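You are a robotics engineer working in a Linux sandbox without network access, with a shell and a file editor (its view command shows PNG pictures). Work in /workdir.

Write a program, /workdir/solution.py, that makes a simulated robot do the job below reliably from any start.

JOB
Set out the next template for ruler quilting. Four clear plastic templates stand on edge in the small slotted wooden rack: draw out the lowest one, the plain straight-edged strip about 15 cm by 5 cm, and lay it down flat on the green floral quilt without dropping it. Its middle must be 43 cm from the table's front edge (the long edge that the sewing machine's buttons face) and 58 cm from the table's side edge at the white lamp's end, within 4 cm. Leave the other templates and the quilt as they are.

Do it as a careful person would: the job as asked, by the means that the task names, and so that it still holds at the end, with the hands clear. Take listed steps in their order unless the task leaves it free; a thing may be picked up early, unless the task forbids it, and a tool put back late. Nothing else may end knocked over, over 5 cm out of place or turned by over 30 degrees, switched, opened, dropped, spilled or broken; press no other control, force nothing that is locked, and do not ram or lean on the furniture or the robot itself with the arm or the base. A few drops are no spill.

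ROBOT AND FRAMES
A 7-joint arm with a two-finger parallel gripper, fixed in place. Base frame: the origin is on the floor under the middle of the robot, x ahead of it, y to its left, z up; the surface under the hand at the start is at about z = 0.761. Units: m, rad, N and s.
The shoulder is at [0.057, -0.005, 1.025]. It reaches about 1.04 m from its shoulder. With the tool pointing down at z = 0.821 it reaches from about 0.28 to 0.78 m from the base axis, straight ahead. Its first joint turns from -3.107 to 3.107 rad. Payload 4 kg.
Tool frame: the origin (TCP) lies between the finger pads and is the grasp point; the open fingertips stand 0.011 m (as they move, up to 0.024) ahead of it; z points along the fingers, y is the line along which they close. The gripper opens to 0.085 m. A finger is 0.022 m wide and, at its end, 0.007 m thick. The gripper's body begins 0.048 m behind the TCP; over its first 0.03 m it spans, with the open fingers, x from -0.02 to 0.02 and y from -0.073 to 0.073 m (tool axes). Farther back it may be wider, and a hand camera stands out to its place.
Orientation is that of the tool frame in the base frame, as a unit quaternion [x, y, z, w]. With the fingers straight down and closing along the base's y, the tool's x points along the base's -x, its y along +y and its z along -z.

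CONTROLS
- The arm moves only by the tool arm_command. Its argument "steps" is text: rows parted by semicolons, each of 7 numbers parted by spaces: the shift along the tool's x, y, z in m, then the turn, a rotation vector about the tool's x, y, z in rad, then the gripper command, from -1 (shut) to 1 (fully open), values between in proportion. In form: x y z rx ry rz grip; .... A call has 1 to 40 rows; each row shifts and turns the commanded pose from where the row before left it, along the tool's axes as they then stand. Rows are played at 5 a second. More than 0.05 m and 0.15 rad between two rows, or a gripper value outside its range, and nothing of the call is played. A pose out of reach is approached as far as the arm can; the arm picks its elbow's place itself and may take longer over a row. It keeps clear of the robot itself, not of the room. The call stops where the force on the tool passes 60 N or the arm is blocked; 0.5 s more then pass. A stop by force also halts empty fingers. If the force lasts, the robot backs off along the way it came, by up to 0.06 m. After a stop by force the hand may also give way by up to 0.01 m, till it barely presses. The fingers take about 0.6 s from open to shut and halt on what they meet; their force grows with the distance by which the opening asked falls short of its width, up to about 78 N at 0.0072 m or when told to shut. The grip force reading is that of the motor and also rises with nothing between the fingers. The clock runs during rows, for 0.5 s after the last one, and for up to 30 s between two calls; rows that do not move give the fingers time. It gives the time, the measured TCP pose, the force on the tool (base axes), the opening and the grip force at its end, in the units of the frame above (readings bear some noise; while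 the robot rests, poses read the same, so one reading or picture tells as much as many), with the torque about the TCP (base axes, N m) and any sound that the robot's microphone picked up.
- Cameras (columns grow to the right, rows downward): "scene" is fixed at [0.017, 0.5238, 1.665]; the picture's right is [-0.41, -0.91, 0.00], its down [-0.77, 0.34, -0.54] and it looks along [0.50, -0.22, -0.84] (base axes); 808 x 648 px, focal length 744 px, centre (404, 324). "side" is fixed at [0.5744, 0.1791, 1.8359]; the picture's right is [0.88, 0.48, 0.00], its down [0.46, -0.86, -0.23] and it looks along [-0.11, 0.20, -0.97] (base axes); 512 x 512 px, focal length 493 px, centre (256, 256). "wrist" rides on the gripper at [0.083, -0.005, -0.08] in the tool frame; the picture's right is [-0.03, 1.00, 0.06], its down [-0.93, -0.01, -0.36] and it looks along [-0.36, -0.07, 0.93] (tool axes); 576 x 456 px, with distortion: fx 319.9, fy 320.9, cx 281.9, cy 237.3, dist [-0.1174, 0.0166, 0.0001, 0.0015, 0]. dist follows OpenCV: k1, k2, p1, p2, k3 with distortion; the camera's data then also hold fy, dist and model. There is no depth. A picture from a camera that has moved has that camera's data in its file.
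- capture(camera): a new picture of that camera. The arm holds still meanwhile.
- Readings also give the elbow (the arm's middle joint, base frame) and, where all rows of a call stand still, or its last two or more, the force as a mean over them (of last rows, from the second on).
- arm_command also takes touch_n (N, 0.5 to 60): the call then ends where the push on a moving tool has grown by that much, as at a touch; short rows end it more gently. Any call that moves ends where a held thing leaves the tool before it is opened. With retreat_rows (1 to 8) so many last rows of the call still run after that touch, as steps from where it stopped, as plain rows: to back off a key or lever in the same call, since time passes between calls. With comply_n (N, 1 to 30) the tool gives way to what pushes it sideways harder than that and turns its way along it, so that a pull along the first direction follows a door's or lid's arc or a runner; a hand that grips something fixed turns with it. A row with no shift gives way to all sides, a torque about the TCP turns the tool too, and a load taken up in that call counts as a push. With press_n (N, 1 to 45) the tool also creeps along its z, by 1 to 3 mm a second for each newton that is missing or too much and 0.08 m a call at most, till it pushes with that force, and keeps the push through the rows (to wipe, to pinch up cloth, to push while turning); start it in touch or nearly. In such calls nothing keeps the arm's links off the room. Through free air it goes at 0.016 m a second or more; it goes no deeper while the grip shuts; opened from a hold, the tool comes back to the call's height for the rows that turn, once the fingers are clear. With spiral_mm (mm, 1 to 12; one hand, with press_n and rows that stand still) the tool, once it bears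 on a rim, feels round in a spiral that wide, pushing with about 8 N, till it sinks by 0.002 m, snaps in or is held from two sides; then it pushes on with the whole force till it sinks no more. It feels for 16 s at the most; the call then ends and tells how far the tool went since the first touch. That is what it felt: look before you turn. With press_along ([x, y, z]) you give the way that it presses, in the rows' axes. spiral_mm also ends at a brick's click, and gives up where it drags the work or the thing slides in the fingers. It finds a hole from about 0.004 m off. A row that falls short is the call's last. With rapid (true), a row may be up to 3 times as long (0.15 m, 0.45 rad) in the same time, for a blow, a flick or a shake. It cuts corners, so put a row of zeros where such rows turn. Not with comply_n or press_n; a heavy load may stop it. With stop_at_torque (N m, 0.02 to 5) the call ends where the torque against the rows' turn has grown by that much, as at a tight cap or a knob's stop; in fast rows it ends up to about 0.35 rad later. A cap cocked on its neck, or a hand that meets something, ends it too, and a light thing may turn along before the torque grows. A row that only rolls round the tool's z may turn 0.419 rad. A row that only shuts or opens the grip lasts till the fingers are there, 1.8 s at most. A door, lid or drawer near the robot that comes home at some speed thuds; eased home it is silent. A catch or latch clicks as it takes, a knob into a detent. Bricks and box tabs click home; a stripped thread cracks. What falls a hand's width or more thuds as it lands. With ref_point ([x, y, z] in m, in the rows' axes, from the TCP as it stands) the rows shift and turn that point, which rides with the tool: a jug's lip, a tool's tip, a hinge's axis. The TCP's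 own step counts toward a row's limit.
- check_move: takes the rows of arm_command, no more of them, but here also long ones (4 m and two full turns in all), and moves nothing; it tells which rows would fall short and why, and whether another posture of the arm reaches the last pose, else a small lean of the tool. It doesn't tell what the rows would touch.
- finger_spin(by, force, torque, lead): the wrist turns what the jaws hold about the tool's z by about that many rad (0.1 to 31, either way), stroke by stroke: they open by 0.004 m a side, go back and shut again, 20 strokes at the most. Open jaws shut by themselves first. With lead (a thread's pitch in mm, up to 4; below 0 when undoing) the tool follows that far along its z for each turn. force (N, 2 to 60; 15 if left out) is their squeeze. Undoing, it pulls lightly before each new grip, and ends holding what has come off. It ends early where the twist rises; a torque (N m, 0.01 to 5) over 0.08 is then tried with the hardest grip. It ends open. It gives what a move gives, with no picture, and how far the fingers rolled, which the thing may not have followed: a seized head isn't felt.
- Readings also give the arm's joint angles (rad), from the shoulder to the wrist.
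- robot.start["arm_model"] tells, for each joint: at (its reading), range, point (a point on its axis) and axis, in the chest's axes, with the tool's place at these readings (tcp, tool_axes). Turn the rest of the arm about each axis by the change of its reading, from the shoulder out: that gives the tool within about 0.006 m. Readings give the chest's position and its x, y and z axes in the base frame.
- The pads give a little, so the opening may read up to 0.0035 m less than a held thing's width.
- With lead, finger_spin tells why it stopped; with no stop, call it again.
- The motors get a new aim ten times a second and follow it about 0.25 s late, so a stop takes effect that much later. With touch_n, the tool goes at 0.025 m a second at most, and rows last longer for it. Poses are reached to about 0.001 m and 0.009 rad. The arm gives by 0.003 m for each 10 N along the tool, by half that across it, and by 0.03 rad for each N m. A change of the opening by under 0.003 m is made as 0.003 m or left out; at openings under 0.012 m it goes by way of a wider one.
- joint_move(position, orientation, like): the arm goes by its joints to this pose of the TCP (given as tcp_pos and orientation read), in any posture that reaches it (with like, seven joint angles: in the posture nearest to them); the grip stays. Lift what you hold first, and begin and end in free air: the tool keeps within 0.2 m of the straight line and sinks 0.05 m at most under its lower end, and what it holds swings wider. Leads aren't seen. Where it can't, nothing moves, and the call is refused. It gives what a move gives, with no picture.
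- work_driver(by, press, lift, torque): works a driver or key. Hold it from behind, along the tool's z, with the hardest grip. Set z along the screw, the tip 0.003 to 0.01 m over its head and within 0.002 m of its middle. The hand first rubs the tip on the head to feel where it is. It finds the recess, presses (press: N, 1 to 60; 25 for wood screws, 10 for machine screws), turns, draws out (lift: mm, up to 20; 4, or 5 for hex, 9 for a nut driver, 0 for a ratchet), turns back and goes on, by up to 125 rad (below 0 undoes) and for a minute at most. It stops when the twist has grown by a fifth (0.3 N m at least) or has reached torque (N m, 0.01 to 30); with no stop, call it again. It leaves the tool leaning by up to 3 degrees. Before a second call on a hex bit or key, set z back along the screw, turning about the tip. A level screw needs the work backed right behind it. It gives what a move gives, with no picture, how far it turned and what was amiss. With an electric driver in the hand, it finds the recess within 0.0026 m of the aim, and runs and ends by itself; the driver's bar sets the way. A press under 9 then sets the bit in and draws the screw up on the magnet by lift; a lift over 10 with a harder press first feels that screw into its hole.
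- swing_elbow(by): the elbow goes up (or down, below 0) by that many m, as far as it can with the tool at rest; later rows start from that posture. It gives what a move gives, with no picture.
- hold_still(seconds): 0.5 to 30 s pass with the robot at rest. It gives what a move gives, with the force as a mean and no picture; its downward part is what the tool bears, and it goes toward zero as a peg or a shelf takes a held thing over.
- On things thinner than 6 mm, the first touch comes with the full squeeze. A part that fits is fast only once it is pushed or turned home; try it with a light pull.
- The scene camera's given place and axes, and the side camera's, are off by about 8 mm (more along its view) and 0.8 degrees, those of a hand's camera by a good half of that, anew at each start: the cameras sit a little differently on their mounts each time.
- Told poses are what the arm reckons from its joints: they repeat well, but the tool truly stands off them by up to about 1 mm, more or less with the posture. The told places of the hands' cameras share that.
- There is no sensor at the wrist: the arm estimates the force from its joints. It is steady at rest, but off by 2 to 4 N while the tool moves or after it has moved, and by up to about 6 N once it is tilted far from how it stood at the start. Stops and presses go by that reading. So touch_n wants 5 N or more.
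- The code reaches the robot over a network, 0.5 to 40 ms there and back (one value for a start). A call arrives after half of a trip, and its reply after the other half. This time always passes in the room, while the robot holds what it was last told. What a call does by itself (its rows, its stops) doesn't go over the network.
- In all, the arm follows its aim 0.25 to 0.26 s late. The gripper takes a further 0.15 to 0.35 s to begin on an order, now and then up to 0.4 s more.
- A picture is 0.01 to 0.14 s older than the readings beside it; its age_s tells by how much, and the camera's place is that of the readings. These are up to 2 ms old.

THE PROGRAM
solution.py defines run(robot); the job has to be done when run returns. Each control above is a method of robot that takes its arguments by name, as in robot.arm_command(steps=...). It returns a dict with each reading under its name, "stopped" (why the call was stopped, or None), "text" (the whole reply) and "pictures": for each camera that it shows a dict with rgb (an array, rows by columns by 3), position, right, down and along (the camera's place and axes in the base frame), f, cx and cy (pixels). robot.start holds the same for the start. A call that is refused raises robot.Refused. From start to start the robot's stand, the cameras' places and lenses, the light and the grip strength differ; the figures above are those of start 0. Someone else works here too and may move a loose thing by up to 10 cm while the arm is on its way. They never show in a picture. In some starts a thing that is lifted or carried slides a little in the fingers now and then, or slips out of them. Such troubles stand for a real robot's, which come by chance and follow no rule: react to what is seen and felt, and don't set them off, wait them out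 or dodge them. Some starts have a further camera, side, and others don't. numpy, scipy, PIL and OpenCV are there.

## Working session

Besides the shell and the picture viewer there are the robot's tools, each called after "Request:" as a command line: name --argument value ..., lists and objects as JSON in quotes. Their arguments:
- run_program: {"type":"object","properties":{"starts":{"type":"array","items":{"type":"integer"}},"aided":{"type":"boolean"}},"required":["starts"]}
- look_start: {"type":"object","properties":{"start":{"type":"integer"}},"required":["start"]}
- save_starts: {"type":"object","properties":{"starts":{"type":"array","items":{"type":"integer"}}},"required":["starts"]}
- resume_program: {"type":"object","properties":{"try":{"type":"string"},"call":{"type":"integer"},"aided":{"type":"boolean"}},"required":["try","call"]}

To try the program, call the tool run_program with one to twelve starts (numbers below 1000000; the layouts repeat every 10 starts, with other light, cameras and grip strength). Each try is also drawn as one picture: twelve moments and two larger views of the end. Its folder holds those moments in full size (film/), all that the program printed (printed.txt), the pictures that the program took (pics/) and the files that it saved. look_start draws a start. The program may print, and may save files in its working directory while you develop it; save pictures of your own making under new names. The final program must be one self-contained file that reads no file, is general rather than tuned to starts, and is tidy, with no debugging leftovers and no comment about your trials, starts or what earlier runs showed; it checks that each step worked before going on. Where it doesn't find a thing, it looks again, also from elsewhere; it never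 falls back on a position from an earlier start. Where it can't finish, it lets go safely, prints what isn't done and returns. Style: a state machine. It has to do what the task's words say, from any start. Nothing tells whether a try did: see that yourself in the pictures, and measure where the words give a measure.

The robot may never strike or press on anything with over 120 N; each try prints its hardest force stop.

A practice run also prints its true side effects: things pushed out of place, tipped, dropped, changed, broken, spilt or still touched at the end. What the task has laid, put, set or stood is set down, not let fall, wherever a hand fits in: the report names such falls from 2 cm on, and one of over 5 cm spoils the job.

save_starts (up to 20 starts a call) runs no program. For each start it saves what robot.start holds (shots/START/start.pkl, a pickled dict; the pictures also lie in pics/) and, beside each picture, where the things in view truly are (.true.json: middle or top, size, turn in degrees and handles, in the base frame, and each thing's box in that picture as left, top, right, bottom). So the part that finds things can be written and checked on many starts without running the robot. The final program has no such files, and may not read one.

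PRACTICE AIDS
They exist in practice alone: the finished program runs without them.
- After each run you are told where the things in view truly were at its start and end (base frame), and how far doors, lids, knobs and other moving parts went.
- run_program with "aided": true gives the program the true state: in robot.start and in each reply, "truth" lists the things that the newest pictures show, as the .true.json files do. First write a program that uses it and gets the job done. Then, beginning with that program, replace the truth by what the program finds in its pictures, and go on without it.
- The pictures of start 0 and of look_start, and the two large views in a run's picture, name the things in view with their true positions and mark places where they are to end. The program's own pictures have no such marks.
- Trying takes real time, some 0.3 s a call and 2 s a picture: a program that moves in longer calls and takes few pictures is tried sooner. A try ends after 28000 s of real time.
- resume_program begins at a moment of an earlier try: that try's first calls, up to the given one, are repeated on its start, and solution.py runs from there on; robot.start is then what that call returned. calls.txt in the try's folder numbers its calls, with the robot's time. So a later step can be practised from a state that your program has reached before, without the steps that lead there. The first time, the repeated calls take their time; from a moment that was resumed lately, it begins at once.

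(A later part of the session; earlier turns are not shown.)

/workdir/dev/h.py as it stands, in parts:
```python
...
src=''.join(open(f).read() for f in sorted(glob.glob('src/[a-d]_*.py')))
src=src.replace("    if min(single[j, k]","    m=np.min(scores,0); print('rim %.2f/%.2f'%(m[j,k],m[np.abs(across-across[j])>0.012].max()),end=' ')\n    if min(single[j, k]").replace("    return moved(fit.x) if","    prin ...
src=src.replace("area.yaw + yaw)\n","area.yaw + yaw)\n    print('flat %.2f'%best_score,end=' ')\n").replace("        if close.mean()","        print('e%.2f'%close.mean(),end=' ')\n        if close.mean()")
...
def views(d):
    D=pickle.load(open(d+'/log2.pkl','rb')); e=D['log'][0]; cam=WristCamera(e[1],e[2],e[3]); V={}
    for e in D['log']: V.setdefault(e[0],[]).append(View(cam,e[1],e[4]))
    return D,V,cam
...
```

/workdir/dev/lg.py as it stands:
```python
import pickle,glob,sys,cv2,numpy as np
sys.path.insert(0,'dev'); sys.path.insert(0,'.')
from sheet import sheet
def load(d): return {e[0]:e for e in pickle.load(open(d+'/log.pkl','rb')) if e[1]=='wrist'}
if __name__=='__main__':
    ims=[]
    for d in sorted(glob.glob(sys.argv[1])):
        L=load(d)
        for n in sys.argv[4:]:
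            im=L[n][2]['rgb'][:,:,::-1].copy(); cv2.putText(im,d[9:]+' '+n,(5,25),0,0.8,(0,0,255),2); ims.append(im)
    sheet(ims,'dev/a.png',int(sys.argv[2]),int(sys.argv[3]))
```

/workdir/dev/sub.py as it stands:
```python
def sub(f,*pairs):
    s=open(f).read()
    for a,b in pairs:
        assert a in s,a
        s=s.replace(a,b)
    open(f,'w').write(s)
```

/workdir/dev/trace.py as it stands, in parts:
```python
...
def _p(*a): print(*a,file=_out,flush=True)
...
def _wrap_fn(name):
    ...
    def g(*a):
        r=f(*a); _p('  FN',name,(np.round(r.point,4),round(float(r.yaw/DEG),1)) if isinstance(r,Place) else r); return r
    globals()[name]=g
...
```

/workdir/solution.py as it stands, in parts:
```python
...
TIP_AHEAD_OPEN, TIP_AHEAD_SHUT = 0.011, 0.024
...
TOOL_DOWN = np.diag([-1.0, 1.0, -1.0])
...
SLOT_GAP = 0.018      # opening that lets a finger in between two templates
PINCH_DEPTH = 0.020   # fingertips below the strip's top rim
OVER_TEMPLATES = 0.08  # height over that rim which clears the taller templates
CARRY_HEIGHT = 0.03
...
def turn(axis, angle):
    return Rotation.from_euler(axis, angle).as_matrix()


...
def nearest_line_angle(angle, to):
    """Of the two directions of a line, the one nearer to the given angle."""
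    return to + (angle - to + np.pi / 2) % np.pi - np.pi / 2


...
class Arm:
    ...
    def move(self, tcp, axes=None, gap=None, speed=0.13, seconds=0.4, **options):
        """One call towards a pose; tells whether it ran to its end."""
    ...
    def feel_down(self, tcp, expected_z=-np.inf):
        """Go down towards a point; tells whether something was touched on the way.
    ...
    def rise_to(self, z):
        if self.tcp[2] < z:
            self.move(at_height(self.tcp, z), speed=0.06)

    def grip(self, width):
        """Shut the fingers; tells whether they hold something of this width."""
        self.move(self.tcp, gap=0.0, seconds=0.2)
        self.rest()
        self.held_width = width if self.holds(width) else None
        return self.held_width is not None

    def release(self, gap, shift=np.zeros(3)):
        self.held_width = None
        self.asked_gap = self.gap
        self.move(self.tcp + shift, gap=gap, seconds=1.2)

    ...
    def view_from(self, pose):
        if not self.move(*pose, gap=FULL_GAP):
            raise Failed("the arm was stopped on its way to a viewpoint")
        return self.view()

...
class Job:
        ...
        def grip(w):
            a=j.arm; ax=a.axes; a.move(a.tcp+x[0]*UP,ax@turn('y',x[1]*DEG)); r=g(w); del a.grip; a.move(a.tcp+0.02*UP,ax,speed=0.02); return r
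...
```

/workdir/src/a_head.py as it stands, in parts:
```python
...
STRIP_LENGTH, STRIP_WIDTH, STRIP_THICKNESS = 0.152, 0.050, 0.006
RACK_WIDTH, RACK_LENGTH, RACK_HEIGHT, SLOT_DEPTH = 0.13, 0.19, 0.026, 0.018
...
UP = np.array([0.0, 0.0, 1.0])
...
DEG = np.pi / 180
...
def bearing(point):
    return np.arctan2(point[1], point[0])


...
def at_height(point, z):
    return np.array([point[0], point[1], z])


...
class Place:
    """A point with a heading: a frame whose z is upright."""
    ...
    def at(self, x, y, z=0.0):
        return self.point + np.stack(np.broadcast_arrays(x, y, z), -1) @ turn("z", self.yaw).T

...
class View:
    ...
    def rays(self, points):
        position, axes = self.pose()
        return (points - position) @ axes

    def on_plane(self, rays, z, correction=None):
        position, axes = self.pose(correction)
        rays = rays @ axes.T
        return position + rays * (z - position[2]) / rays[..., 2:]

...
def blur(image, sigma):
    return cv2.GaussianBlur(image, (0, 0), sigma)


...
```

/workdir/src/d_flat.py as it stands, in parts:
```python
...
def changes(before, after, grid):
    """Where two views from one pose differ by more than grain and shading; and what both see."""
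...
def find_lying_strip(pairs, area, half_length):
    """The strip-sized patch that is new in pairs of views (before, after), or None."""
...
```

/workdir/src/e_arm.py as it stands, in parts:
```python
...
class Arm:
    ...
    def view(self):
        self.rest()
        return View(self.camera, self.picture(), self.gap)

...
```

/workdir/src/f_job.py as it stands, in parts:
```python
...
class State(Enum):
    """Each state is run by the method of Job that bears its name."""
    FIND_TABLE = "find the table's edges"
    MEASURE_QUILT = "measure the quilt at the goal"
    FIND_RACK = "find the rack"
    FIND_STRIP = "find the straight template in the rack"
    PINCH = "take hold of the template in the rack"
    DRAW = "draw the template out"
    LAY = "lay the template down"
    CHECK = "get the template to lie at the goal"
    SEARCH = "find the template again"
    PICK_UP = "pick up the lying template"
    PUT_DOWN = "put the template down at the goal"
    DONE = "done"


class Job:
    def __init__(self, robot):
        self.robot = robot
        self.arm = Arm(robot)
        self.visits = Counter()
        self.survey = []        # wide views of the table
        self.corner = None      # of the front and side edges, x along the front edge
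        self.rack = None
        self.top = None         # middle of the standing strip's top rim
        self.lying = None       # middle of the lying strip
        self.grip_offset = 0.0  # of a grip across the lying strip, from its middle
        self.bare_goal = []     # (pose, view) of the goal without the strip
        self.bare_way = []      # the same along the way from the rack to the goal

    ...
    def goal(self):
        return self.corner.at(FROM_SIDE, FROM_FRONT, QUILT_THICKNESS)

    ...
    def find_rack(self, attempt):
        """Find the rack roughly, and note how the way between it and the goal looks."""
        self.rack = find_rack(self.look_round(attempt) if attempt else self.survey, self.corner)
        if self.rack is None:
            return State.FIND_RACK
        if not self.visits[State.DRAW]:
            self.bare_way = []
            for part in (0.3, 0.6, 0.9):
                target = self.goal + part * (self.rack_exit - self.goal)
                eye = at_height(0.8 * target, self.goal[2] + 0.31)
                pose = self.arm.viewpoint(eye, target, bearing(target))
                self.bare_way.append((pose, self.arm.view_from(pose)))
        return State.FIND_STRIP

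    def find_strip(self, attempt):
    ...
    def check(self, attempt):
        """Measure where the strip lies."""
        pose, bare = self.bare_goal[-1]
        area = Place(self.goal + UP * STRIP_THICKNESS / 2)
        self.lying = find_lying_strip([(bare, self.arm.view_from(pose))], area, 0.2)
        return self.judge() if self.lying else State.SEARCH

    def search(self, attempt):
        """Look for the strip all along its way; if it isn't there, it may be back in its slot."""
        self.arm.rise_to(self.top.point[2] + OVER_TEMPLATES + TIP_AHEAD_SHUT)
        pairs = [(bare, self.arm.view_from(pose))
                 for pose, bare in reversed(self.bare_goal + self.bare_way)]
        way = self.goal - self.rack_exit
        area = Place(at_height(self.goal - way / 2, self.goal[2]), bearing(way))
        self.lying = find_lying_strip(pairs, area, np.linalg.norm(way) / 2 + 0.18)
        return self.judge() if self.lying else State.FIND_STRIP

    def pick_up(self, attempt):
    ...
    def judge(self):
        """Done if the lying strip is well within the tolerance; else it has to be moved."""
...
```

```bash
cd /workdir && cat src/b_table.py src/c_rack.py src/d_flat.py; cat dev/h.py; cat dev/sheet.py; cat dev/sub.py; ls runs/008_start31 runs/008_start31/pics
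```

```text
# ---------------------------------------------------------------- table and quilt

def rough_table_corner(views, z):
    """The right-angled corner whose two edges border a plain surface in all the views."""
    step, edge_cells, inside_cells = 0.004, 175, 9
    middle = np.array([0.45, 0.05, z])
    grid = Place(middle).grid(0.8, 0.8, step)
    edges = np.zeros((2, *grid.shape[:2]), np.float32)
    count = np.zeros(grid.shape[:2], np.float32)
    for view in views:
        colour, seen = view.sample(grid)
        seen = shrink(seen, 3)
        for axis, slope in enumerate(np.gradient(blur(tones(colour), 1.0), axis=(0, 1))):
            size = np.linalg.norm(slope, axis=-1)
            grain = np.percentile(size[seen], 25)
            edges[axis] += seen * np.clip((size - grain) / 0.04, 0, 1)
        count += seen
    edges /= count + 0.5
    half = len(grid) // 2
    best_score, best = -np.inf, None
    for degrees in span(25, 0.5):
        warp = cv2.getRotationMatrix2D((half, half), -degrees, 1)
        maps = [cv2.warpAffine(edge, warp, edge.shape) for edge in edges]
        busy = np.maximum(*maps)
        scores = []
        for axis in (0, 1):
            inside = np.roll(ndimage.uniform_filter1d(busy, 9, axis), -inside_cells, axis)
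            along = ndimage.uniform_filter1d(maps[axis] - inside, edge_cells, 1 - axis)
            scores.append(np.roll(along, -(edge_cells // 2), 1 - axis))
        score = scores[0] + scores[1] + np.minimum(*scores)
        cell = np.unravel_index(score.argmax(), score.shape)
        if score[cell] > best_score:
            frame = Place(middle, degrees * DEG)
            best_score = score[cell]
            best = Place(frame.at(*(np.array(cell) - half) * step), frame.yaw)
    return best


def edge_points(view, lines, seen_as, least_step):
    """The point of steepest change on each scan line (an array: line, sample, xyz)."""
    colour, seen = view.sample(lines)
    values = np.atleast_3d(seen_as(colour))
    values = ndimage.uniform_filter1d(values, 3, 0)
    slope = np.linalg.norm(ndimage.gaussian_filter1d(values, 2, 1, order=1), axis=-1)
    rows, peaks = np.arange(len(lines)), slope.argmax(1)
    good = seen.all(1) & (5 * slope[rows, peaks] > least_step)
    return lines[rows, peaks][good]


def fit_table_corner(views, corner):
    """The corner fitted to both edges (x along the front edge), or None if they don't show."""
    along, across = np.arange(0.02, 0.8, 0.004)[:, None], span(0.02, 0.001)[None, :]
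    side, front = (np.vstack([edge_points(view, lines, tones, 0.05) for view in views])
                   for lines in (corner.at(across, along), corner.at(along, across)))
    if min(len(side), len(front)) < 60:
        return None

    def moved(change):
        return Place(corner.at(change[0], change[1]), corner.yaw + change[2])

    def misfit(change):
        return np.r_[moved(change).local(side)[:, 0], moved(change).local(front)[:, 1]]

    fitted = moved(least_squares(misfit, np.zeros(3), loss="cauchy", f_scale=0.004).x)
    for axis, points in enumerate((fitted.local(side), fitted.local(front))):
        close = np.abs(points[:, axis]) < 0.008
        if close.mean() < 0.6 or np.ptp(points[close, 1 - axis]) < 0.3:
            return None
    return fitted


def texture(view, grid):
    """Fine pattern of the surface under a grid, and where it is in sight."""
    colour, seen = view.sample(grid)
    grey = brightness(colour)
    return blur(grey, 1.0) - blur(grey, 8), shrink(seen, 8)


def pattern_matches(first, second, grid, search):
    """Pairs of rays along which two views see the same patch of cloth."""
    half = 14
    (a, a_seen), (b, b_seen) = texture(first, grid), texture(second, grid)
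    usable = shrink(a_seen, half) & shrink(b_seen, half)
    wide, pairs = half + search, []
    for i in range(wide, len(grid) - wide, 16):
        for j in range(wide, grid.shape[1] - wide, 16):
            patch = a[i - half:i + half + 1, j - half:j + half + 1]
            if not usable[i, j] or np.median(np.abs(patch - blur(patch, 3))) < 0.008:
                continue
            fit = cv2.matchTemplate(b[i - wide:i + wide + 1, j - wide:j + wide + 1], patch,
                                    cv2.TM_CCOEFF_NORMED)
            u, v = np.unravel_index(fit.argmax(), fit.shape)
            if fit[u, v] < 0.75 or not (0 < u < 2 * search and 0 < v < 2 * search):
                continue
            before, after = fit[[u - 1, u], [v, v - 1]], fit[[u + 1, u], [v, v + 1]]
            sharpness = 2 * fit[u, v] - before - after
            if sharpness.min() < 0.02:
                continue
            shift = np.array([u, v]) - search + 0.5 * (after - before) / sharpness
            cell = np.array([grid[1, 0] - grid[0, 0], grid[0, 1] - grid[0, 0]])
            pairs.append((first.rays(grid[i, j]), second.rays(grid[i, j] + shift @ cell)))
    return np.array(pairs).reshape(-1, 2, 3)


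def calibrate_on_quilt(views, spot):
    """Correct the camera's mount so that the views agree; return the quilt's height or None."""
    camera, z = views[0].camera, spot[2]
    spread = np.array([0.005] * 3 + [0.5 * DEG] * 3)
    for search in (32, 5):
        grid = Place(at_height(spot, z)).grid(0.2, 0.2, 0.001)
        matches = [(a, b, pattern_matches(a, b, grid, search)) for a, b in combinations(views, 2)]
        matches = [match for match in matches if len(match[2]) >= 12]
        if len(matches) < 2:
            break

        def misfit(unknowns):
            correction, level = unknowns[:6], unknowns[6]
            gaps = [a.on_plane(rays[:, 0], level, correction)
                    - b.on_plane(rays[:, 1], level, correction) for a, b, rays in matches]
            return np.r_[np.vstack(gaps)[:, :2].ravel() / 0.001, correction / spread]

        fit = least_squares(misfit, np.r_[camera.correction, z], loss="soft_l1", x_scale=0.005)
        camera.correction, z = fit.x[:6], fit.x[6]
        if np.median(np.abs(fit.fun[:-6])) > 1 or np.abs(fit.fun[-6:]).max() > 4:
            break
    else:
        return z
    camera.correction = np.zeros(6)
    return None


# ---------------------------------------------------------------- rack and standing strip

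def on_table(corner, points, margin=0.008):
    return (corner.local(points)[..., :2] > margin).all(-1)


def find_rack(views, corner):
    """Middle of the wooden rack's top, with x along its slots, or None."""
    step = 0.002
    area = Place(corner.at(0.4, 0.55, RACK_HEIGHT), corner.yaw)
    grid = area.grid(0.46, 0.6, step)
    best_misfit, best = 0.035, None
    for view in views:
        colour, seen = view.sample(grid)
        seen &= on_table(corner, view.on_plane(view.rays(grid), corner.point[2]), 0.003)
        if not seen.any():
            continue
        excess = blur(warmth(colour), 0.7) - np.median(warmth(colour)[seen])
        wooden = seen & (excess > 0.2)
        if wooden.sum() < 1000:
            continue
        wooden = (seen & (excess > 0.4 * np.median(excess[wooden]))).astype(np.uint8)
        wooden = cv2.morphologyEx(wooden, cv2.MORPH_OPEN, np.ones((3, 3), np.uint8))
        wooden = cv2.morphologyEx(wooden, cv2.MORPH_CLOSE, np.ones((9, 9), np.uint8))
        for outline in cv2.findContours(wooden, cv2.RETR_EXTERNAL, cv2.CHAIN_APPROX_SIMPLE)[0]:
            box = cv2.boxPoints(cv2.minAreaRect(outline))[:, ::-1]
            box = area.at(*((box - np.array(grid.shape[:2]) // 2) * step).T)
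            short, long = sorted((box[1] - box[0], box[2] - box[1]), key=np.linalg.norm)
            misfit = np.hypot(np.linalg.norm(short) - RACK_WIDTH,
                              np.linalg.norm(long) - RACK_LENGTH)
            if misfit < best_misfit:
                middle = box.mean(0)
                yaw = nearest_line_angle(bearing(short), bearing(middle) - 50 * DEG)
                best_misfit, best = misfit, Place(middle, yaw)
    return best


def band_contrast(view, lines, step):
    """How much each point of the scan lines looks like a template's pale rim over wood."""
    colour, seen = view.sample(lines)
    pale = ndimage.uniform_filter1d(paleness(colour), 3, 0)
    pale = ndimage.gaussian_filter1d(pale, 0.001 / step, 1)
    flank = int(round(STRIP_THICKNESS / step))
    beside = np.maximum(np.roll(pale, flank, 1), np.roll(pale, -flank, 1))
    contrast = (pale - beside) * ndimage.minimum_filter1d(seen, 2 * flank + 1, 1)
    contrast[:, :flank] = contrast[:, -flank:] = 0
    return contrast


def rim_points(view, top, half=0.006):
    """Points midway between the two borders of a pale rim that runs near the place's x."""
    step = 0.00025
    lines = top.at(np.arange(-0.06, 0.045, 0.0025)[:, None], span(half + STRIP_THICKNESS, step))
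    colour, seen = view.sample(lines)
    slope = ndimage.gaussian_filter(paleness(colour), (1, 3), order=(0, 1))
    border = int(round(STRIP_THICKNESS / 2 / step))
    rise, fall = np.roll(slope, border, 1), -np.roll(slope, -border, 1)
    score = np.sqrt(np.maximum(rise, 0) * np.maximum(fall, 0))
    score[:, :2 * border] = score[:, -2 * border:] = 0
    rows, peaks = np.arange(len(lines)), score.argmax(1)
    return lines[rows, peaks][seen.all(1) & (score[rows, peaks] > 0.006)]


def find_lowest_template(views, rack):
    """Middle of the one top rim that is low, straight and level in all the views, or None."""
    step = 0.0005
    along, across = span(0.045, 0.003), span(RACK_LENGTH / 2, step)
    heights = STRIP_WIDTH - SLOT_DEPTH + span(0.012, 0.001)
    points = rack.at(along[:, None, None], across[None, :, None], heights[None, None, :])
    scores = [np.clip(band_contrast(view, points, step), -0.1, 0.2).mean(0) for view in views]
    score = np.min(scores, 0) + np.mean(scores, 0)
    j, k = np.unravel_index(score.argmax(), score.shape)
    if min(single[j, k] for single in scores) < 0.05:
        return None
    top = Place(rack.at(0, across[j], heights[k]), rack.yaw)
    rays = [view.rays(rim_points(view, top, 0.003)) for view in views]
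    if min(map(len, rays)) < 15:
        return None

    def moved(change):
        return Place(top.at(0, change[0], change[1]), top.yaw + change[2])

    def misfit(change):
        place = moved(change)
        return np.concatenate([place.local(view.on_plane(seen, place.point[2]))[:, 1]
                               for view, seen in zip(views, rays)])

    fit = least_squares(misfit, np.zeros(3), loss="soft_l1", f_scale=0.0005)
    return moved(fit.x) if np.percentile(np.abs(fit.fun), 80) < 0.0012 else None


def wood_ends_at(view, border, half_length, tolerance):
    """Whether there is wood up to the place's x axis, and none on its +y side."""
    colour, seen = view.sample(border.grid(half_length, 0.014, 0.001))
    if seen.all(1).sum() < 8:
        return False
    profile = warmth(colour[seen.all(1)]).mean(0)
    wooden = span(0.014, 0.001)[profile >= profile.min() + 0.45 * np.ptp(profile)]
    return np.ptp(profile) > 0.15 and abs(wooden.max()) < tolerance


def strip_in_place(view, rack, top):
    """The strip's rim as a close view shows it, or None if it or the rack has been moved."""
    slot = rack.local(top.point)[1]
    side = np.sign(slot)
    near = Place(rack.at(-RACK_WIDTH / 2, slot + side * 0.02), rack.yaw + 90 * DEG)
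    end = Place(rack.at(0, side * RACK_LENGTH / 2), rack.yaw + (1 - side) * 90 * DEG)
    if not (wood_ends_at(view, near, 0.01, 0.0085) and wood_ends_at(view, end, 0.055, 0.0045)):
        return None
    offsets = top.local(rim_points(view, top))[:, 1]
    if len(offsets) < 3 or np.median(np.abs(offsets)) > 0.004:
        return None
    return Place(top.at(0, np.median(offsets)), top.yaw)


# ---------------------------------------------------------------- lying strip

def changes(before, after, grid):
    """Where two views from one pose differ by more than grain and shading; and what both see."""
    (old, old_seen), (new, new_seen) = before.sample(grid), after.sample(grid)
    seen = shrink(old_seen & new_seen, 4)
    seen &= np.linalg.norm(grid - after.pose()[0], axis=-1) < 0.48
    if not seen.any():
        return seen, seen
    old, new = blur(brightness(old), 1.0), blur(brightness(new), 1.0)
    change = (new - old - np.median((new - old)[seen])) * seen
    shading = ndimage.median_filter(change[::6, ::6], 23)
    change -= cv2.resize(shading, change.shape[::-1])
    slack = 0.5 * np.hypot(*np.gradient(old))
    changed = np.zeros_like(seen)
    for size, least in ((np.abs(change), 0.06), (np.abs(change - blur(change, 3)), 0.01)):
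        changed |= size - slack > max(least, 5.5 * np.median(size[seen]))
    return changed & seen, seen


def find_lying_strip(pairs, area, half_length):
    """The strip-sized patch that is new in pairs of views (before, after), or None."""
    step = 0.002
    grid = area.grid(half_length, 0.2, step / 2)
    disc = cv2.getStructuringElement(cv2.MORPH_ELLIPSE, (25, 25))
    votes, count = np.zeros((2, *grid.shape[:2]), np.float32)
    for before, after in pairs:
        changed, seen = changes(before, after, grid)
        votes += seen * cv2.morphologyEx(changed.astype(np.uint8), cv2.MORPH_CLOSE, disc)
        count += seen
    filled = blur(votes / np.maximum(count, 1), 2.0)[::2, ::2]
    cells = Place(np.zeros(3)).grid(0.1, 0.1, step)
    best_score, best = 0.5, None
    for yaw in np.arange(0, 180, 2) * DEG:
        local = np.abs(Place(np.zeros(3), yaw).local(cells)[..., :2])
        outside = (local - [STRIP_LENGTH / 2, STRIP_WIDTH / 2]).max(-1)
        body, ring = outside < 0, (outside >= 0.002) & (outside < 0.014)
        kernel = (body / body.sum() - ring / ring.sum()).astype(np.float32)
        score = cv2.filter2D(filled, -1, kernel, borderType=cv2.BORDER_CONSTANT)
        i, j = np.unravel_index(score.argmax(), score.shape)
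        if score[i, j] > best_score:
            best_score, best = score[i, j], Place(grid[2 * i, 2 * j], area.yaw + yaw)
    return best


# offline harness: replays perception on the pictures of traced runs. usage: h.py 'runs/005_*' ...
import sys,time,json; sys.path.insert(0,'dev')
from lg import *
src=''.join(open(f).read() for f in sorted(glob.glob('src/[a-d]_*.py')))
src=src.replace("    if min(single[j, k]","    m=np.min(scores,0); print('rim %.2f/%.2f'%(m[j,k],m[np.abs(across-across[j])>0.012].max()),end=' ')\n    if min(single[j, k]").replace("    return moved(fit.x) if","    print('res %.2f'%(1000*np.percentile(np.abs(fit.fun), 80)),min(map(len,rays)),end=' ')\n    return moved(fit.x) if")
src=src.replace("area.yaw + yaw)\n","area.yaw + yaw)\n    print('flat %.2f'%best_score,end=' ')\n").replace("        if close.mean()","        print('e%.2f'%close.mean(),end=' ')\n        if close.mean()")
src=src.replace("        camera.correction, z = fit.x[:6]","        search>9 or print('cal',min(len(m[2]) for m in matches),'%.2f %.1f'%(np.median(np.abs(fit.fun[:-6])),np.abs(fit.fun[-6:]).max()),end=' ')\n        camera.correction, z = fit.x[:6]")
exec(src)
np.set_printoptions(precision=1,suppress=True,linewidth=200)
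def truth(n):
    T={t['name']:t for f in glob.glob(f'shots/{n%10}/pics/*.true.json') for t in json.load(open(f))['things']}
    q=np.array(T['floral quilt']['own_corners']); qa=bearing(q[1]-q[0])
    return q[0]+turn('z',qa+0.0158)@np.array([0.129,0.1,0]), Place(np.array(T['straight template']['centre'])+UP*.025,qa+7*DEG)
def views(d):
    D=pickle.load(open(d+'/log2.pkl','rb')); e=D['log'][0]; cam=WristCamera(e[1],e[2],e[3]); V={}
    for e in D['log']: V.setdefault(e[0],[]).append(View(cam,e[1],e[4]))
    return D,V,cam
if __name__=='__main__':
  for d in sorted(sum((glob.glob(a) for a in sys.argv[1:]),[])):
    n=int(d.split('start')[1]); goal,ts=truth(n); D,V,cam=views(d); print(n,end=': ')
    try:
        S=V['find_table'][:6]; c=fit_table_corner(S,rough_table_corner(S[:4],ROUGH_TABLE_Z))
        z=calibrate_on_quilt(V['measure_quilt'][:3],c.at(.58,.43,.004)); c=fit_table_corner(S,Place(at_height(c.point,z-.004),c.yaw))
        assert find_rack(S,c)
        r=find_rack(V['find_strip'][:1],c); s=find_lowest_template(V['find_strip'][:3],r)
        print('goal',(c.at(.58,.43,.003)-goal)*1000,'top',ts.local(s.point)*1000,'%.1f'%((s.yaw-ts.yaw)/DEG),[p and round(float(ts.local(p.point)[1]*1000),1) for p in (strip_in_place(v,r,s) for v in V.get('pinch',[]))],end=' ')
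        if 'check' in V: find_lying_strip([(V['measure_quilt'][-1],V['check'][-1])],Place(c.at(.58,.43,.007)),.2)
    except Exception as e: print('FAIL',repr(e),end='')
    print()
import sys,glob,cv2,numpy as np
def sheet(ims,out,cols=3,w=576):
    ims=[cv2.resize(i,(w,int(w*ims[0].shape[0]/ims[0].shape[1])),interpolation=cv2.INTER_AREA if w<i.shape[1] else cv2.INTER_CUBIC) for i in ims]
    ims+=[ims[0]*0]*(-len(ims)%cols)
    cv2.imwrite(out,np.vstack([np.hstack(ims[k:k+cols]) for k in range(0,len(ims),cols)]))
if __name__=='__main__':
    ims=[]
    for f in sys.argv[4:]:
        im=cv2.imread(f); cv2.putText(im,f.split('/')[1][:14]+' '+f.split('/')[-1][:3],(5,25),0,0.8,(0,0,255),2); ims.append(im)
    sheet(ims,sys.argv[1],int(sys.argv[2]),int(sys.argv[3]))
def sub(f,*pairs):
    s=open(f).read()
    for a,b in pairs:
        assert a in s,a
        s=s.replace(a,b)
    open(f,'w').write(s)
runs/008_start31:
calls.txt
film
film.png
log2.pkl
pics
printed.txt
solution.py
trace.txt

runs/008_start31/pics:
000_scene.json
000_scene.png
000_side.json
000_side.png
000_wrist.json
000_wrist.png
005_wrist.json
005_wrist.png
008_wrist.json
008_wrist.png
012_wrist.json
012_wrist.png
015_wrist.json
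015_wrist.png
019_wrist.json
019_wrist.png
022_wrist.json
022_wrist.png
026_wrist.json
026_wrist.png
029_wrist.json
029_wrist.png
033_wrist.json
033_wrist.png
036_wrist.json
036_wrist.png
040_wrist.json
040_wrist.png
043_wrist.json
043_wrist.png
047_wrist.json
047_wrist.png
050_wrist.json
050_wrist.png
054_wrist.json
054_wrist.png
057_wrist.json
057_wrist.png
061_wrist.json
061_wrist.png
064_wrist.json
064_wrist.png
080_wrist.json
080_wrist.png
084_wrist.json
084_wrist.png
087_wrist.json
087_wrist.png
091_wrist.json
091_wrist.png
094_wrist.json
094_wrist.png
098_wrist.json
098_wrist.png
```

```bash
cd /workdir && python dev/sheet.py dev/s.png 3 520 runs/008_start31/pics/0{43,80,84}_wrist.png runs/008_start31/pics/0{47,54,61}_wrist.png
```

```text
(no output)
```

View /workdir/dev/s.png

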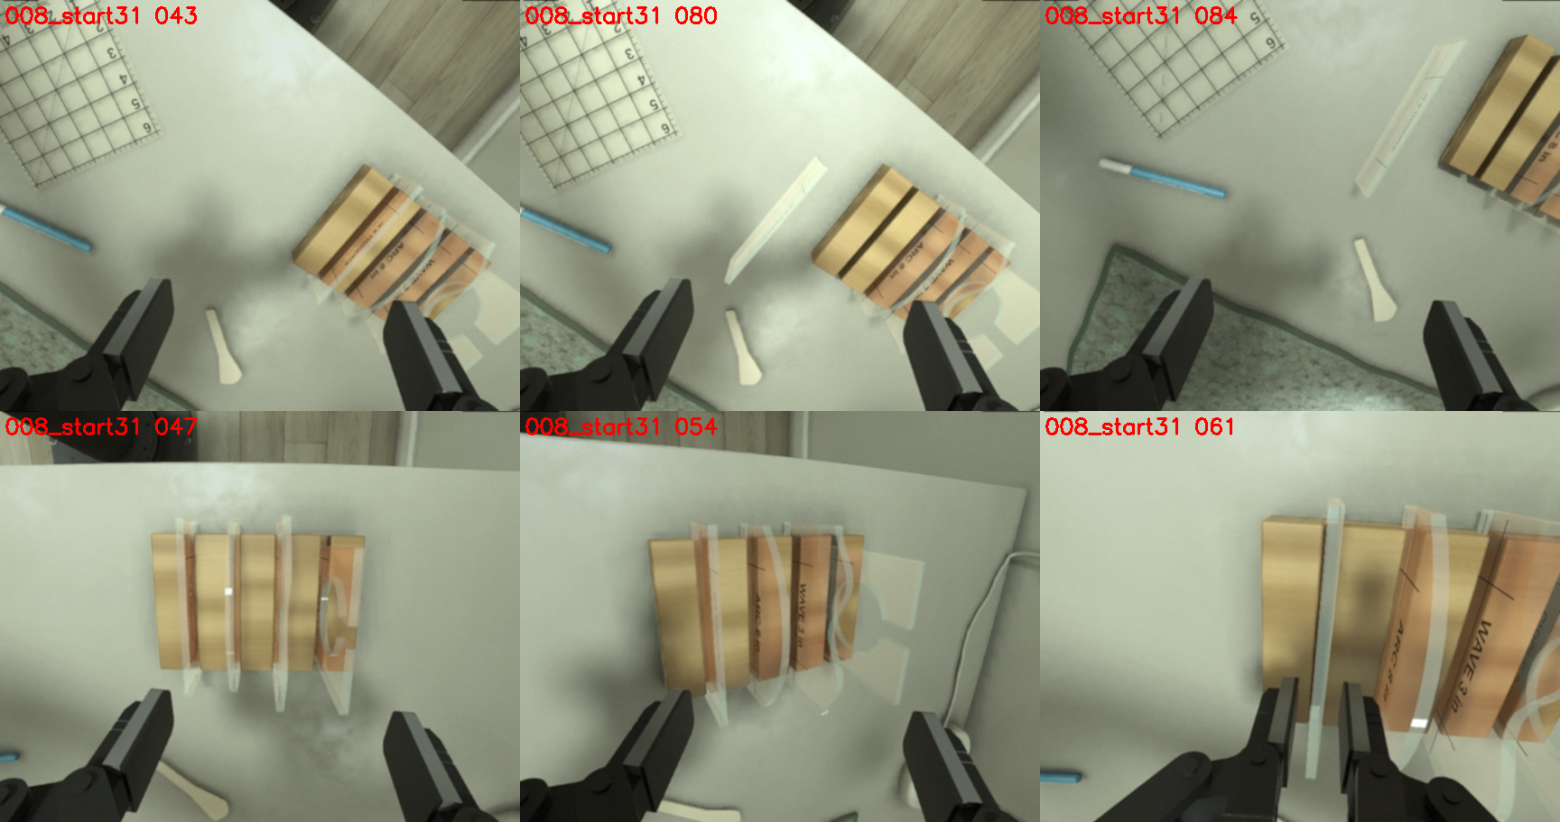

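```bash
cd /workdir && cp -r src dev/src_v1 && cat > /tmp/e1.py <<'EOF'
exec(open('dev/sub.py').read())
s=open('src/d_flat.py').read()
i=s.index('def find_lying_strip')
s=s[:i]+'''def behind_rack(view, grid, rack):
    """The points of a grid that the view sees through the rack or the strip's old place in it."""
    hidden = np.zeros(grid.shape[:2], bool)
    for height in (-RACK_HEIGHT, 0.0, STRIP_WIDTH - SLOT_DEPTH):
        local = np.abs(rack.local(view.on_plane(view.rays(grid), rack.point[2] + height)))
        hidden |= (local[..., 0] < STRIP_LENGTH / 2 + 0.005) & (local[..., 1] < RACK_LENGTH / 2)
    return hidden


def new_patches(pairs, grid, heights, rack):
    """For each point, the share of the pairs that show something new at all heights over it."""
    disc = cv2.getStructuringElement(cv2.MORPH_ELLIPSE, (25, 25))
    votes, count = np.zeros((2, *grid.shape[:2]), np.float32)
    for before, after in pairs:
        new, usable = np.ones((2, *grid.shape[:2]), bool)
        for level in (grid + height * UP for height in heights):
            changed, seen = changes(before, after, level)
            seen &= ~behind_rack(after, level, rack)
            new &= cv2.morphologyEx((changed & seen).astype(np.uint8), cv2.MORPH_CLOSE, disc) > 0
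            usable &= seen
        votes += new & usable
        count += usable
    return votes / np.maximum(count, 1)


def find_loose_strip(pairs, area, half_length, rack, on_edge=False):
    """The strip-shaped patch that is new in pairs of views (before, after), or None."""
    step = 0.002
    width, heights = (2 * STRIP_THICKNESS, (0.004, 0.04)) if on_edge else (STRIP_WIDTH, (0.0,))
    grid = area.grid(half_length, 0.2, step / 2)
    filled = blur(new_patches(pairs, grid, heights, rack), 2.0)[::2, ::2]
    cells = Place(np.zeros(3)).grid(0.1, 0.1, step)
    best_score, best = 0.5, None
    for yaw in np.arange(0, 180, 2) * DEG:
        local = np.abs(Place(np.zeros(3), yaw).local(cells)[..., :2])
        outside = (local - [STRIP_LENGTH / 2, width / 2]).max(-1)
        body, ring = outside < 0, (outside >= 0.002) & (outside < 0.014)
        kernel = (body / body.sum() - ring / ring.sum()).astype(np.float32)
        score = cv2.filter2D(filled, -1, kernel, borderType=cv2.BORDER_CONSTANT)
        i, j = np.unravel_index(score.argmax(), score.shape)
        if score[i, j] > best_score:
            best_score, best = score[i, j], Place(grid[2 * i, 2 * j], area.yaw + yaw)
    return best


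'''
s=s.replace('- lying strip','- strip outside the rack')
open('src/d_flat.py','w').write(s)
EOF
python /tmp/e1.py && cat > dev/t6.py <<'EOF'
import sys; sys.argv=sys.argv[:1]+sys.argv[1:]
exec(open('dev/h.py').read().split("if __name__")[0].replace("exec(src)","src=src.replace('best_score, best = 0.5, None','best_score, best = 0.0, None'); exec(src)"))
for d in sorted(sum((glob.glob(a) for a in sys.argv[1:]),[])):
    D,V,cam=views(d)
    if 'search' not in V: continue
    cam.correction=D['corr']; c=Place(*D['corner']); r=Place(*D['rack']); goal=c.at(.58,.43,.004)
    ex=r.at(0,np.sign(r.local(goal)[1])*(RACK_LENGTH/2+.05)); way=goal-ex
    area=Place(at_height(goal-way/2,goal[2]),bearing(way))
    bare=(V['measure_quilt'][-3:]+V.get('note_way',V.get('find_rack'))[-3:])[::-1]
    pairs=list(zip(bare,V['search'][:6]))
    for e in (False,True):
        t=time.time(); print(d,e,end=' '); p=find_loose_strip(pairs,area,np.linalg.norm(way)/2+.18,r,e); print(p and (p.point*1000,p.yaw/DEG),'%.1fs'%(time.time()-t))
EOF
python dev/t6.py 'runs/008_*'
```

```text
runs/008_start30 False flat 0.71 (array([446.8, 353.9, 764.6]), np.float64(-1.8932764146726906)) 1.3s
runs/008_start30 True flat 0.57 (array([444.4, 352.4, 764.6]), np.float64(-5.893276414672691)) 2.0s
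runs/008_start31 False flat 0.51 (array([448.7, 245.8, 769.1]), np.float64(-4.349750636368791)) 1.1s
runs/008_start31 True flat 0.86 (array([447.9, 239.5, 769.1]), np.float64(-10.349750636368789)) 1.8s
runs/008_start32 False flat 0.72 (array([774.1, 105. , 767.8]), np.float64(-22.502207029246257)) 1.1s
runs/008_start32 True flat 0.48 (array([752.8,  90. , 767.8]), np.float64(-22.502207029246257)) 1.9s
```

```bash
cd /workdir && cat > /tmp/e2.py <<'EOF'
exec(open('dev/sub.py').read())
s=open('src/d_flat.py').read()
i=s.index('def find_loose_strip')
s=s[:i]+'''def find_loose_strip(pairs, area, half_length, rack, postures):
    """Place and posture of a strip that is new in pairs of views (before, after), or two Nones."""
    step = 0.002
    grid = area.grid(half_length, 0.2, step / 2)
    cells = Place(np.zeros(3)).grid(0.1, 0.1, step)
    best_score, best = 0.5, (None, None)
    for posture in postures:
        width, heights = posture.value
        filled = blur(new_patches(pairs, grid, heights, rack), 2.0)[::2, ::2]
        for yaw in np.arange(0, 180, 2) * DEG:
            local = np.abs(Place(np.zeros(3), yaw).local(cells)[..., :2])
            outside = (local - [STRIP_LENGTH / 2, width / 2]).max(-1)
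            body, ring = outside < 0, (outside >= 0.002) & (outside < 0.014)
            kernel = (body / body.sum() - ring / ring.sum()).astype(np.float32)
            score = cv2.filter2D(filled, -1, kernel, borderType=cv2.BORDER_CONSTANT)
            i, j = np.unravel_index(score.argmax(), score.shape)
            if score[i, j] > best_score:
                best_score, best = score[i, j], (Place(grid[2 * i, 2 * j], area.yaw + yaw), posture)
    return best


'''
s=s.replace('def changes(','''class Posture(Enum):
    """How wide the strip shows in plan, and the heights at which it is looked for."""
    FLAT = STRIP_WIDTH, (0.0,)
    ON_EDGE = 2 * STRIP_THICKNESS, (0.1 * STRIP_WIDTH, 0.8 * STRIP_WIDTH)


def changes(''',1)
open('src/d_flat.py','w').write(s)
sub('src/f_job.py',
('''    FIND_STRIP = "find''','''    NOTE_WAY = "see the way from the rack to the goal"
    FIND_STRIP = "find'''),
('''    PICK_UP = "pick''','''    PINCH_LOOSE = "pick up the template that stands outside the rack"
    PICK_UP = "pick'''),
('''        self.lying = None       # middle of the lying strip''','''        self.loose = None       # middle of the strip once it is outside the rack'''),
('''        """Find the rack roughly, and note how the way between it and the goal looks."""
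''','''        """Find the rack roughly in the wide views."""
'''),
('''        if self.rack is None:
            return State.FIND_RACK
        if not self.visits[State.DRAW]:''','''        return State.NOTE_WAY if self.rack else State.FIND_RACK

    def note_way(self, attempt):
        """Picture the way while the strip is still in the rack, to find it should it slip out."""
        if not self.visits[State.DRAW]:'''),
('''> 0.03:
            return State.FIND_STRIP''','''> 0.03:
            return State.NOTE_WAY'''),
('''        self.lying = find_lying_strip([(bare, self.arm.view_from(pose))], area, 0.2)
''','''        pairs = [(bare, self.arm.view_from(pose))]
        self.loose, _ = find_loose_strip(pairs, area, 0.2, self.rack, [Posture.FLAT])
'''),
('''        self.lying = find_lying_strip(pairs, area, np.linalg.norm(way) / 2 + 0.18)
        return self.judge() if self.lying else State.FIND_STRIP
''','''        half_length = np.linalg.norm(way) / 2 + 0.18
        self.loose, posture = find_loose_strip(pairs, area, half_length, self.rack, Posture)
        if posture is Posture.ON_EDGE:
            return State.PINCH_LOOSE
        return self.judge() if self.loose else State.FIND_STRIP

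    def pinch_loose(self, attempt):
        """Take a strip that has landed on its edge by its faces, as in the rack."""
        arm = self.arm
        yaw = nearest_line_angle(self.loose.yaw, bearing(self.loose.point) - 50 * DEG)
        rim = self.corner.point[2] + STRIP_WIDTH
        tcp = at_height(self.loose.point, rim - PINCH_DEPTH + TIP_AHEAD_SHUT)
        arm.move(tcp + OVER_TEMPLATES * UP, turn("z", yaw) @ TOOL_DOWN, gap=2 * SLOT_GAP)
        if not arm.feel_down(tcp) and arm.grip(STRIP_THICKNESS):
            arm.rise_to(tcp[2] + CARRY_HEIGHT)
            return State.LAY
        arm.release(2 * SLOT_GAP)
        return State.SEARCH
'''),
('self.lying','self.loose'))
sub('dev/trace.py',("find_lying_strip","find_loose_strip"),("_p('  FN',name,(np.round(r.point,4),round(float(r.yaw/DEG),1)) if isinstance(r,Place) else r)","_p('  FN',name,(np.round(r.point,4),round(float(r.yaw/DEG),1)) if isinstance(r,Place) else r)"))
sub('dev/h.py',("""src=src.replace("area.yaw + yaw)\\n","area.yaw + yaw)\\n    print""","""src=src.replace("area.yaw + yaw), posture)\\n","area.yaw + yaw), posture)\\n    print"""),("find_lying_strip([(V['measure_quilt'][-1],V['check'][-1])],Place(c.at(.58,.43,.007)),.2)","find_loose_strip([(V['measure_quilt'][-1],V['check'][-1])],Place(c.at(.58,.43,.007)),.2,r,[Posture.FLAT])"))
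sub('dev/t6.py',("for e in (False,True)","for e in Posture"),("p=find_loose_strip(pairs,area,np.linalg.norm(way)/2+.18,r,e)","p,_=find_loose_strip(pairs,area,np.linalg.norm(way)/2+.18,r,[e])"))
EOF
python /tmp/e2.py && python dev/t6.py 'runs/008_*' && python dev/h.py 'runs/008_start35' && (cat src/*.py dev/trace.py > solution.py) && python -c "import ast;ast.parse(open('solution.py').read())"
```

```text
runs/008_start30 Posture.FLAT flat 0.71 (array([446.8, 353.9, 764.6]), np.float64(-1.8932764146726906)) 1.2s
runs/008_start30 Posture.ON_EDGE flat 0.57 (array([444.4, 352.4, 764.6]), np.float64(-5.893276414672691)) 2.0s
runs/008_start31 Posture.FLAT flat 0.51 (array([448.7, 245.8, 769.1]), np.float64(-4.349750636368791)) 1.1s
runs/008_start31 Posture.ON_EDGE flat 0.86 (array([447.9, 239.5, 769.1]), np.float64(-10.349750636368789)) 1.8s
runs/008_start32 Posture.FLAT flat 0.72 (array([774.1, 105. , 767.8]), np.float64(-22.502207029246257)) 1.1s
runs/008_start32 Posture.ON_EDGE flat 0.50 None 1.8s
35: e0.96 e1.00 cal 192 0.11 0.7 e0.97 e0.89 rim 0.19/0.03 res 0.11 41 goal [ 1.4  0.3 -1.2] top [ 0.4  0.2 -0.1] 0.2 [0.2, -0.3, -0.1, -0.2] flat 0.86 
```

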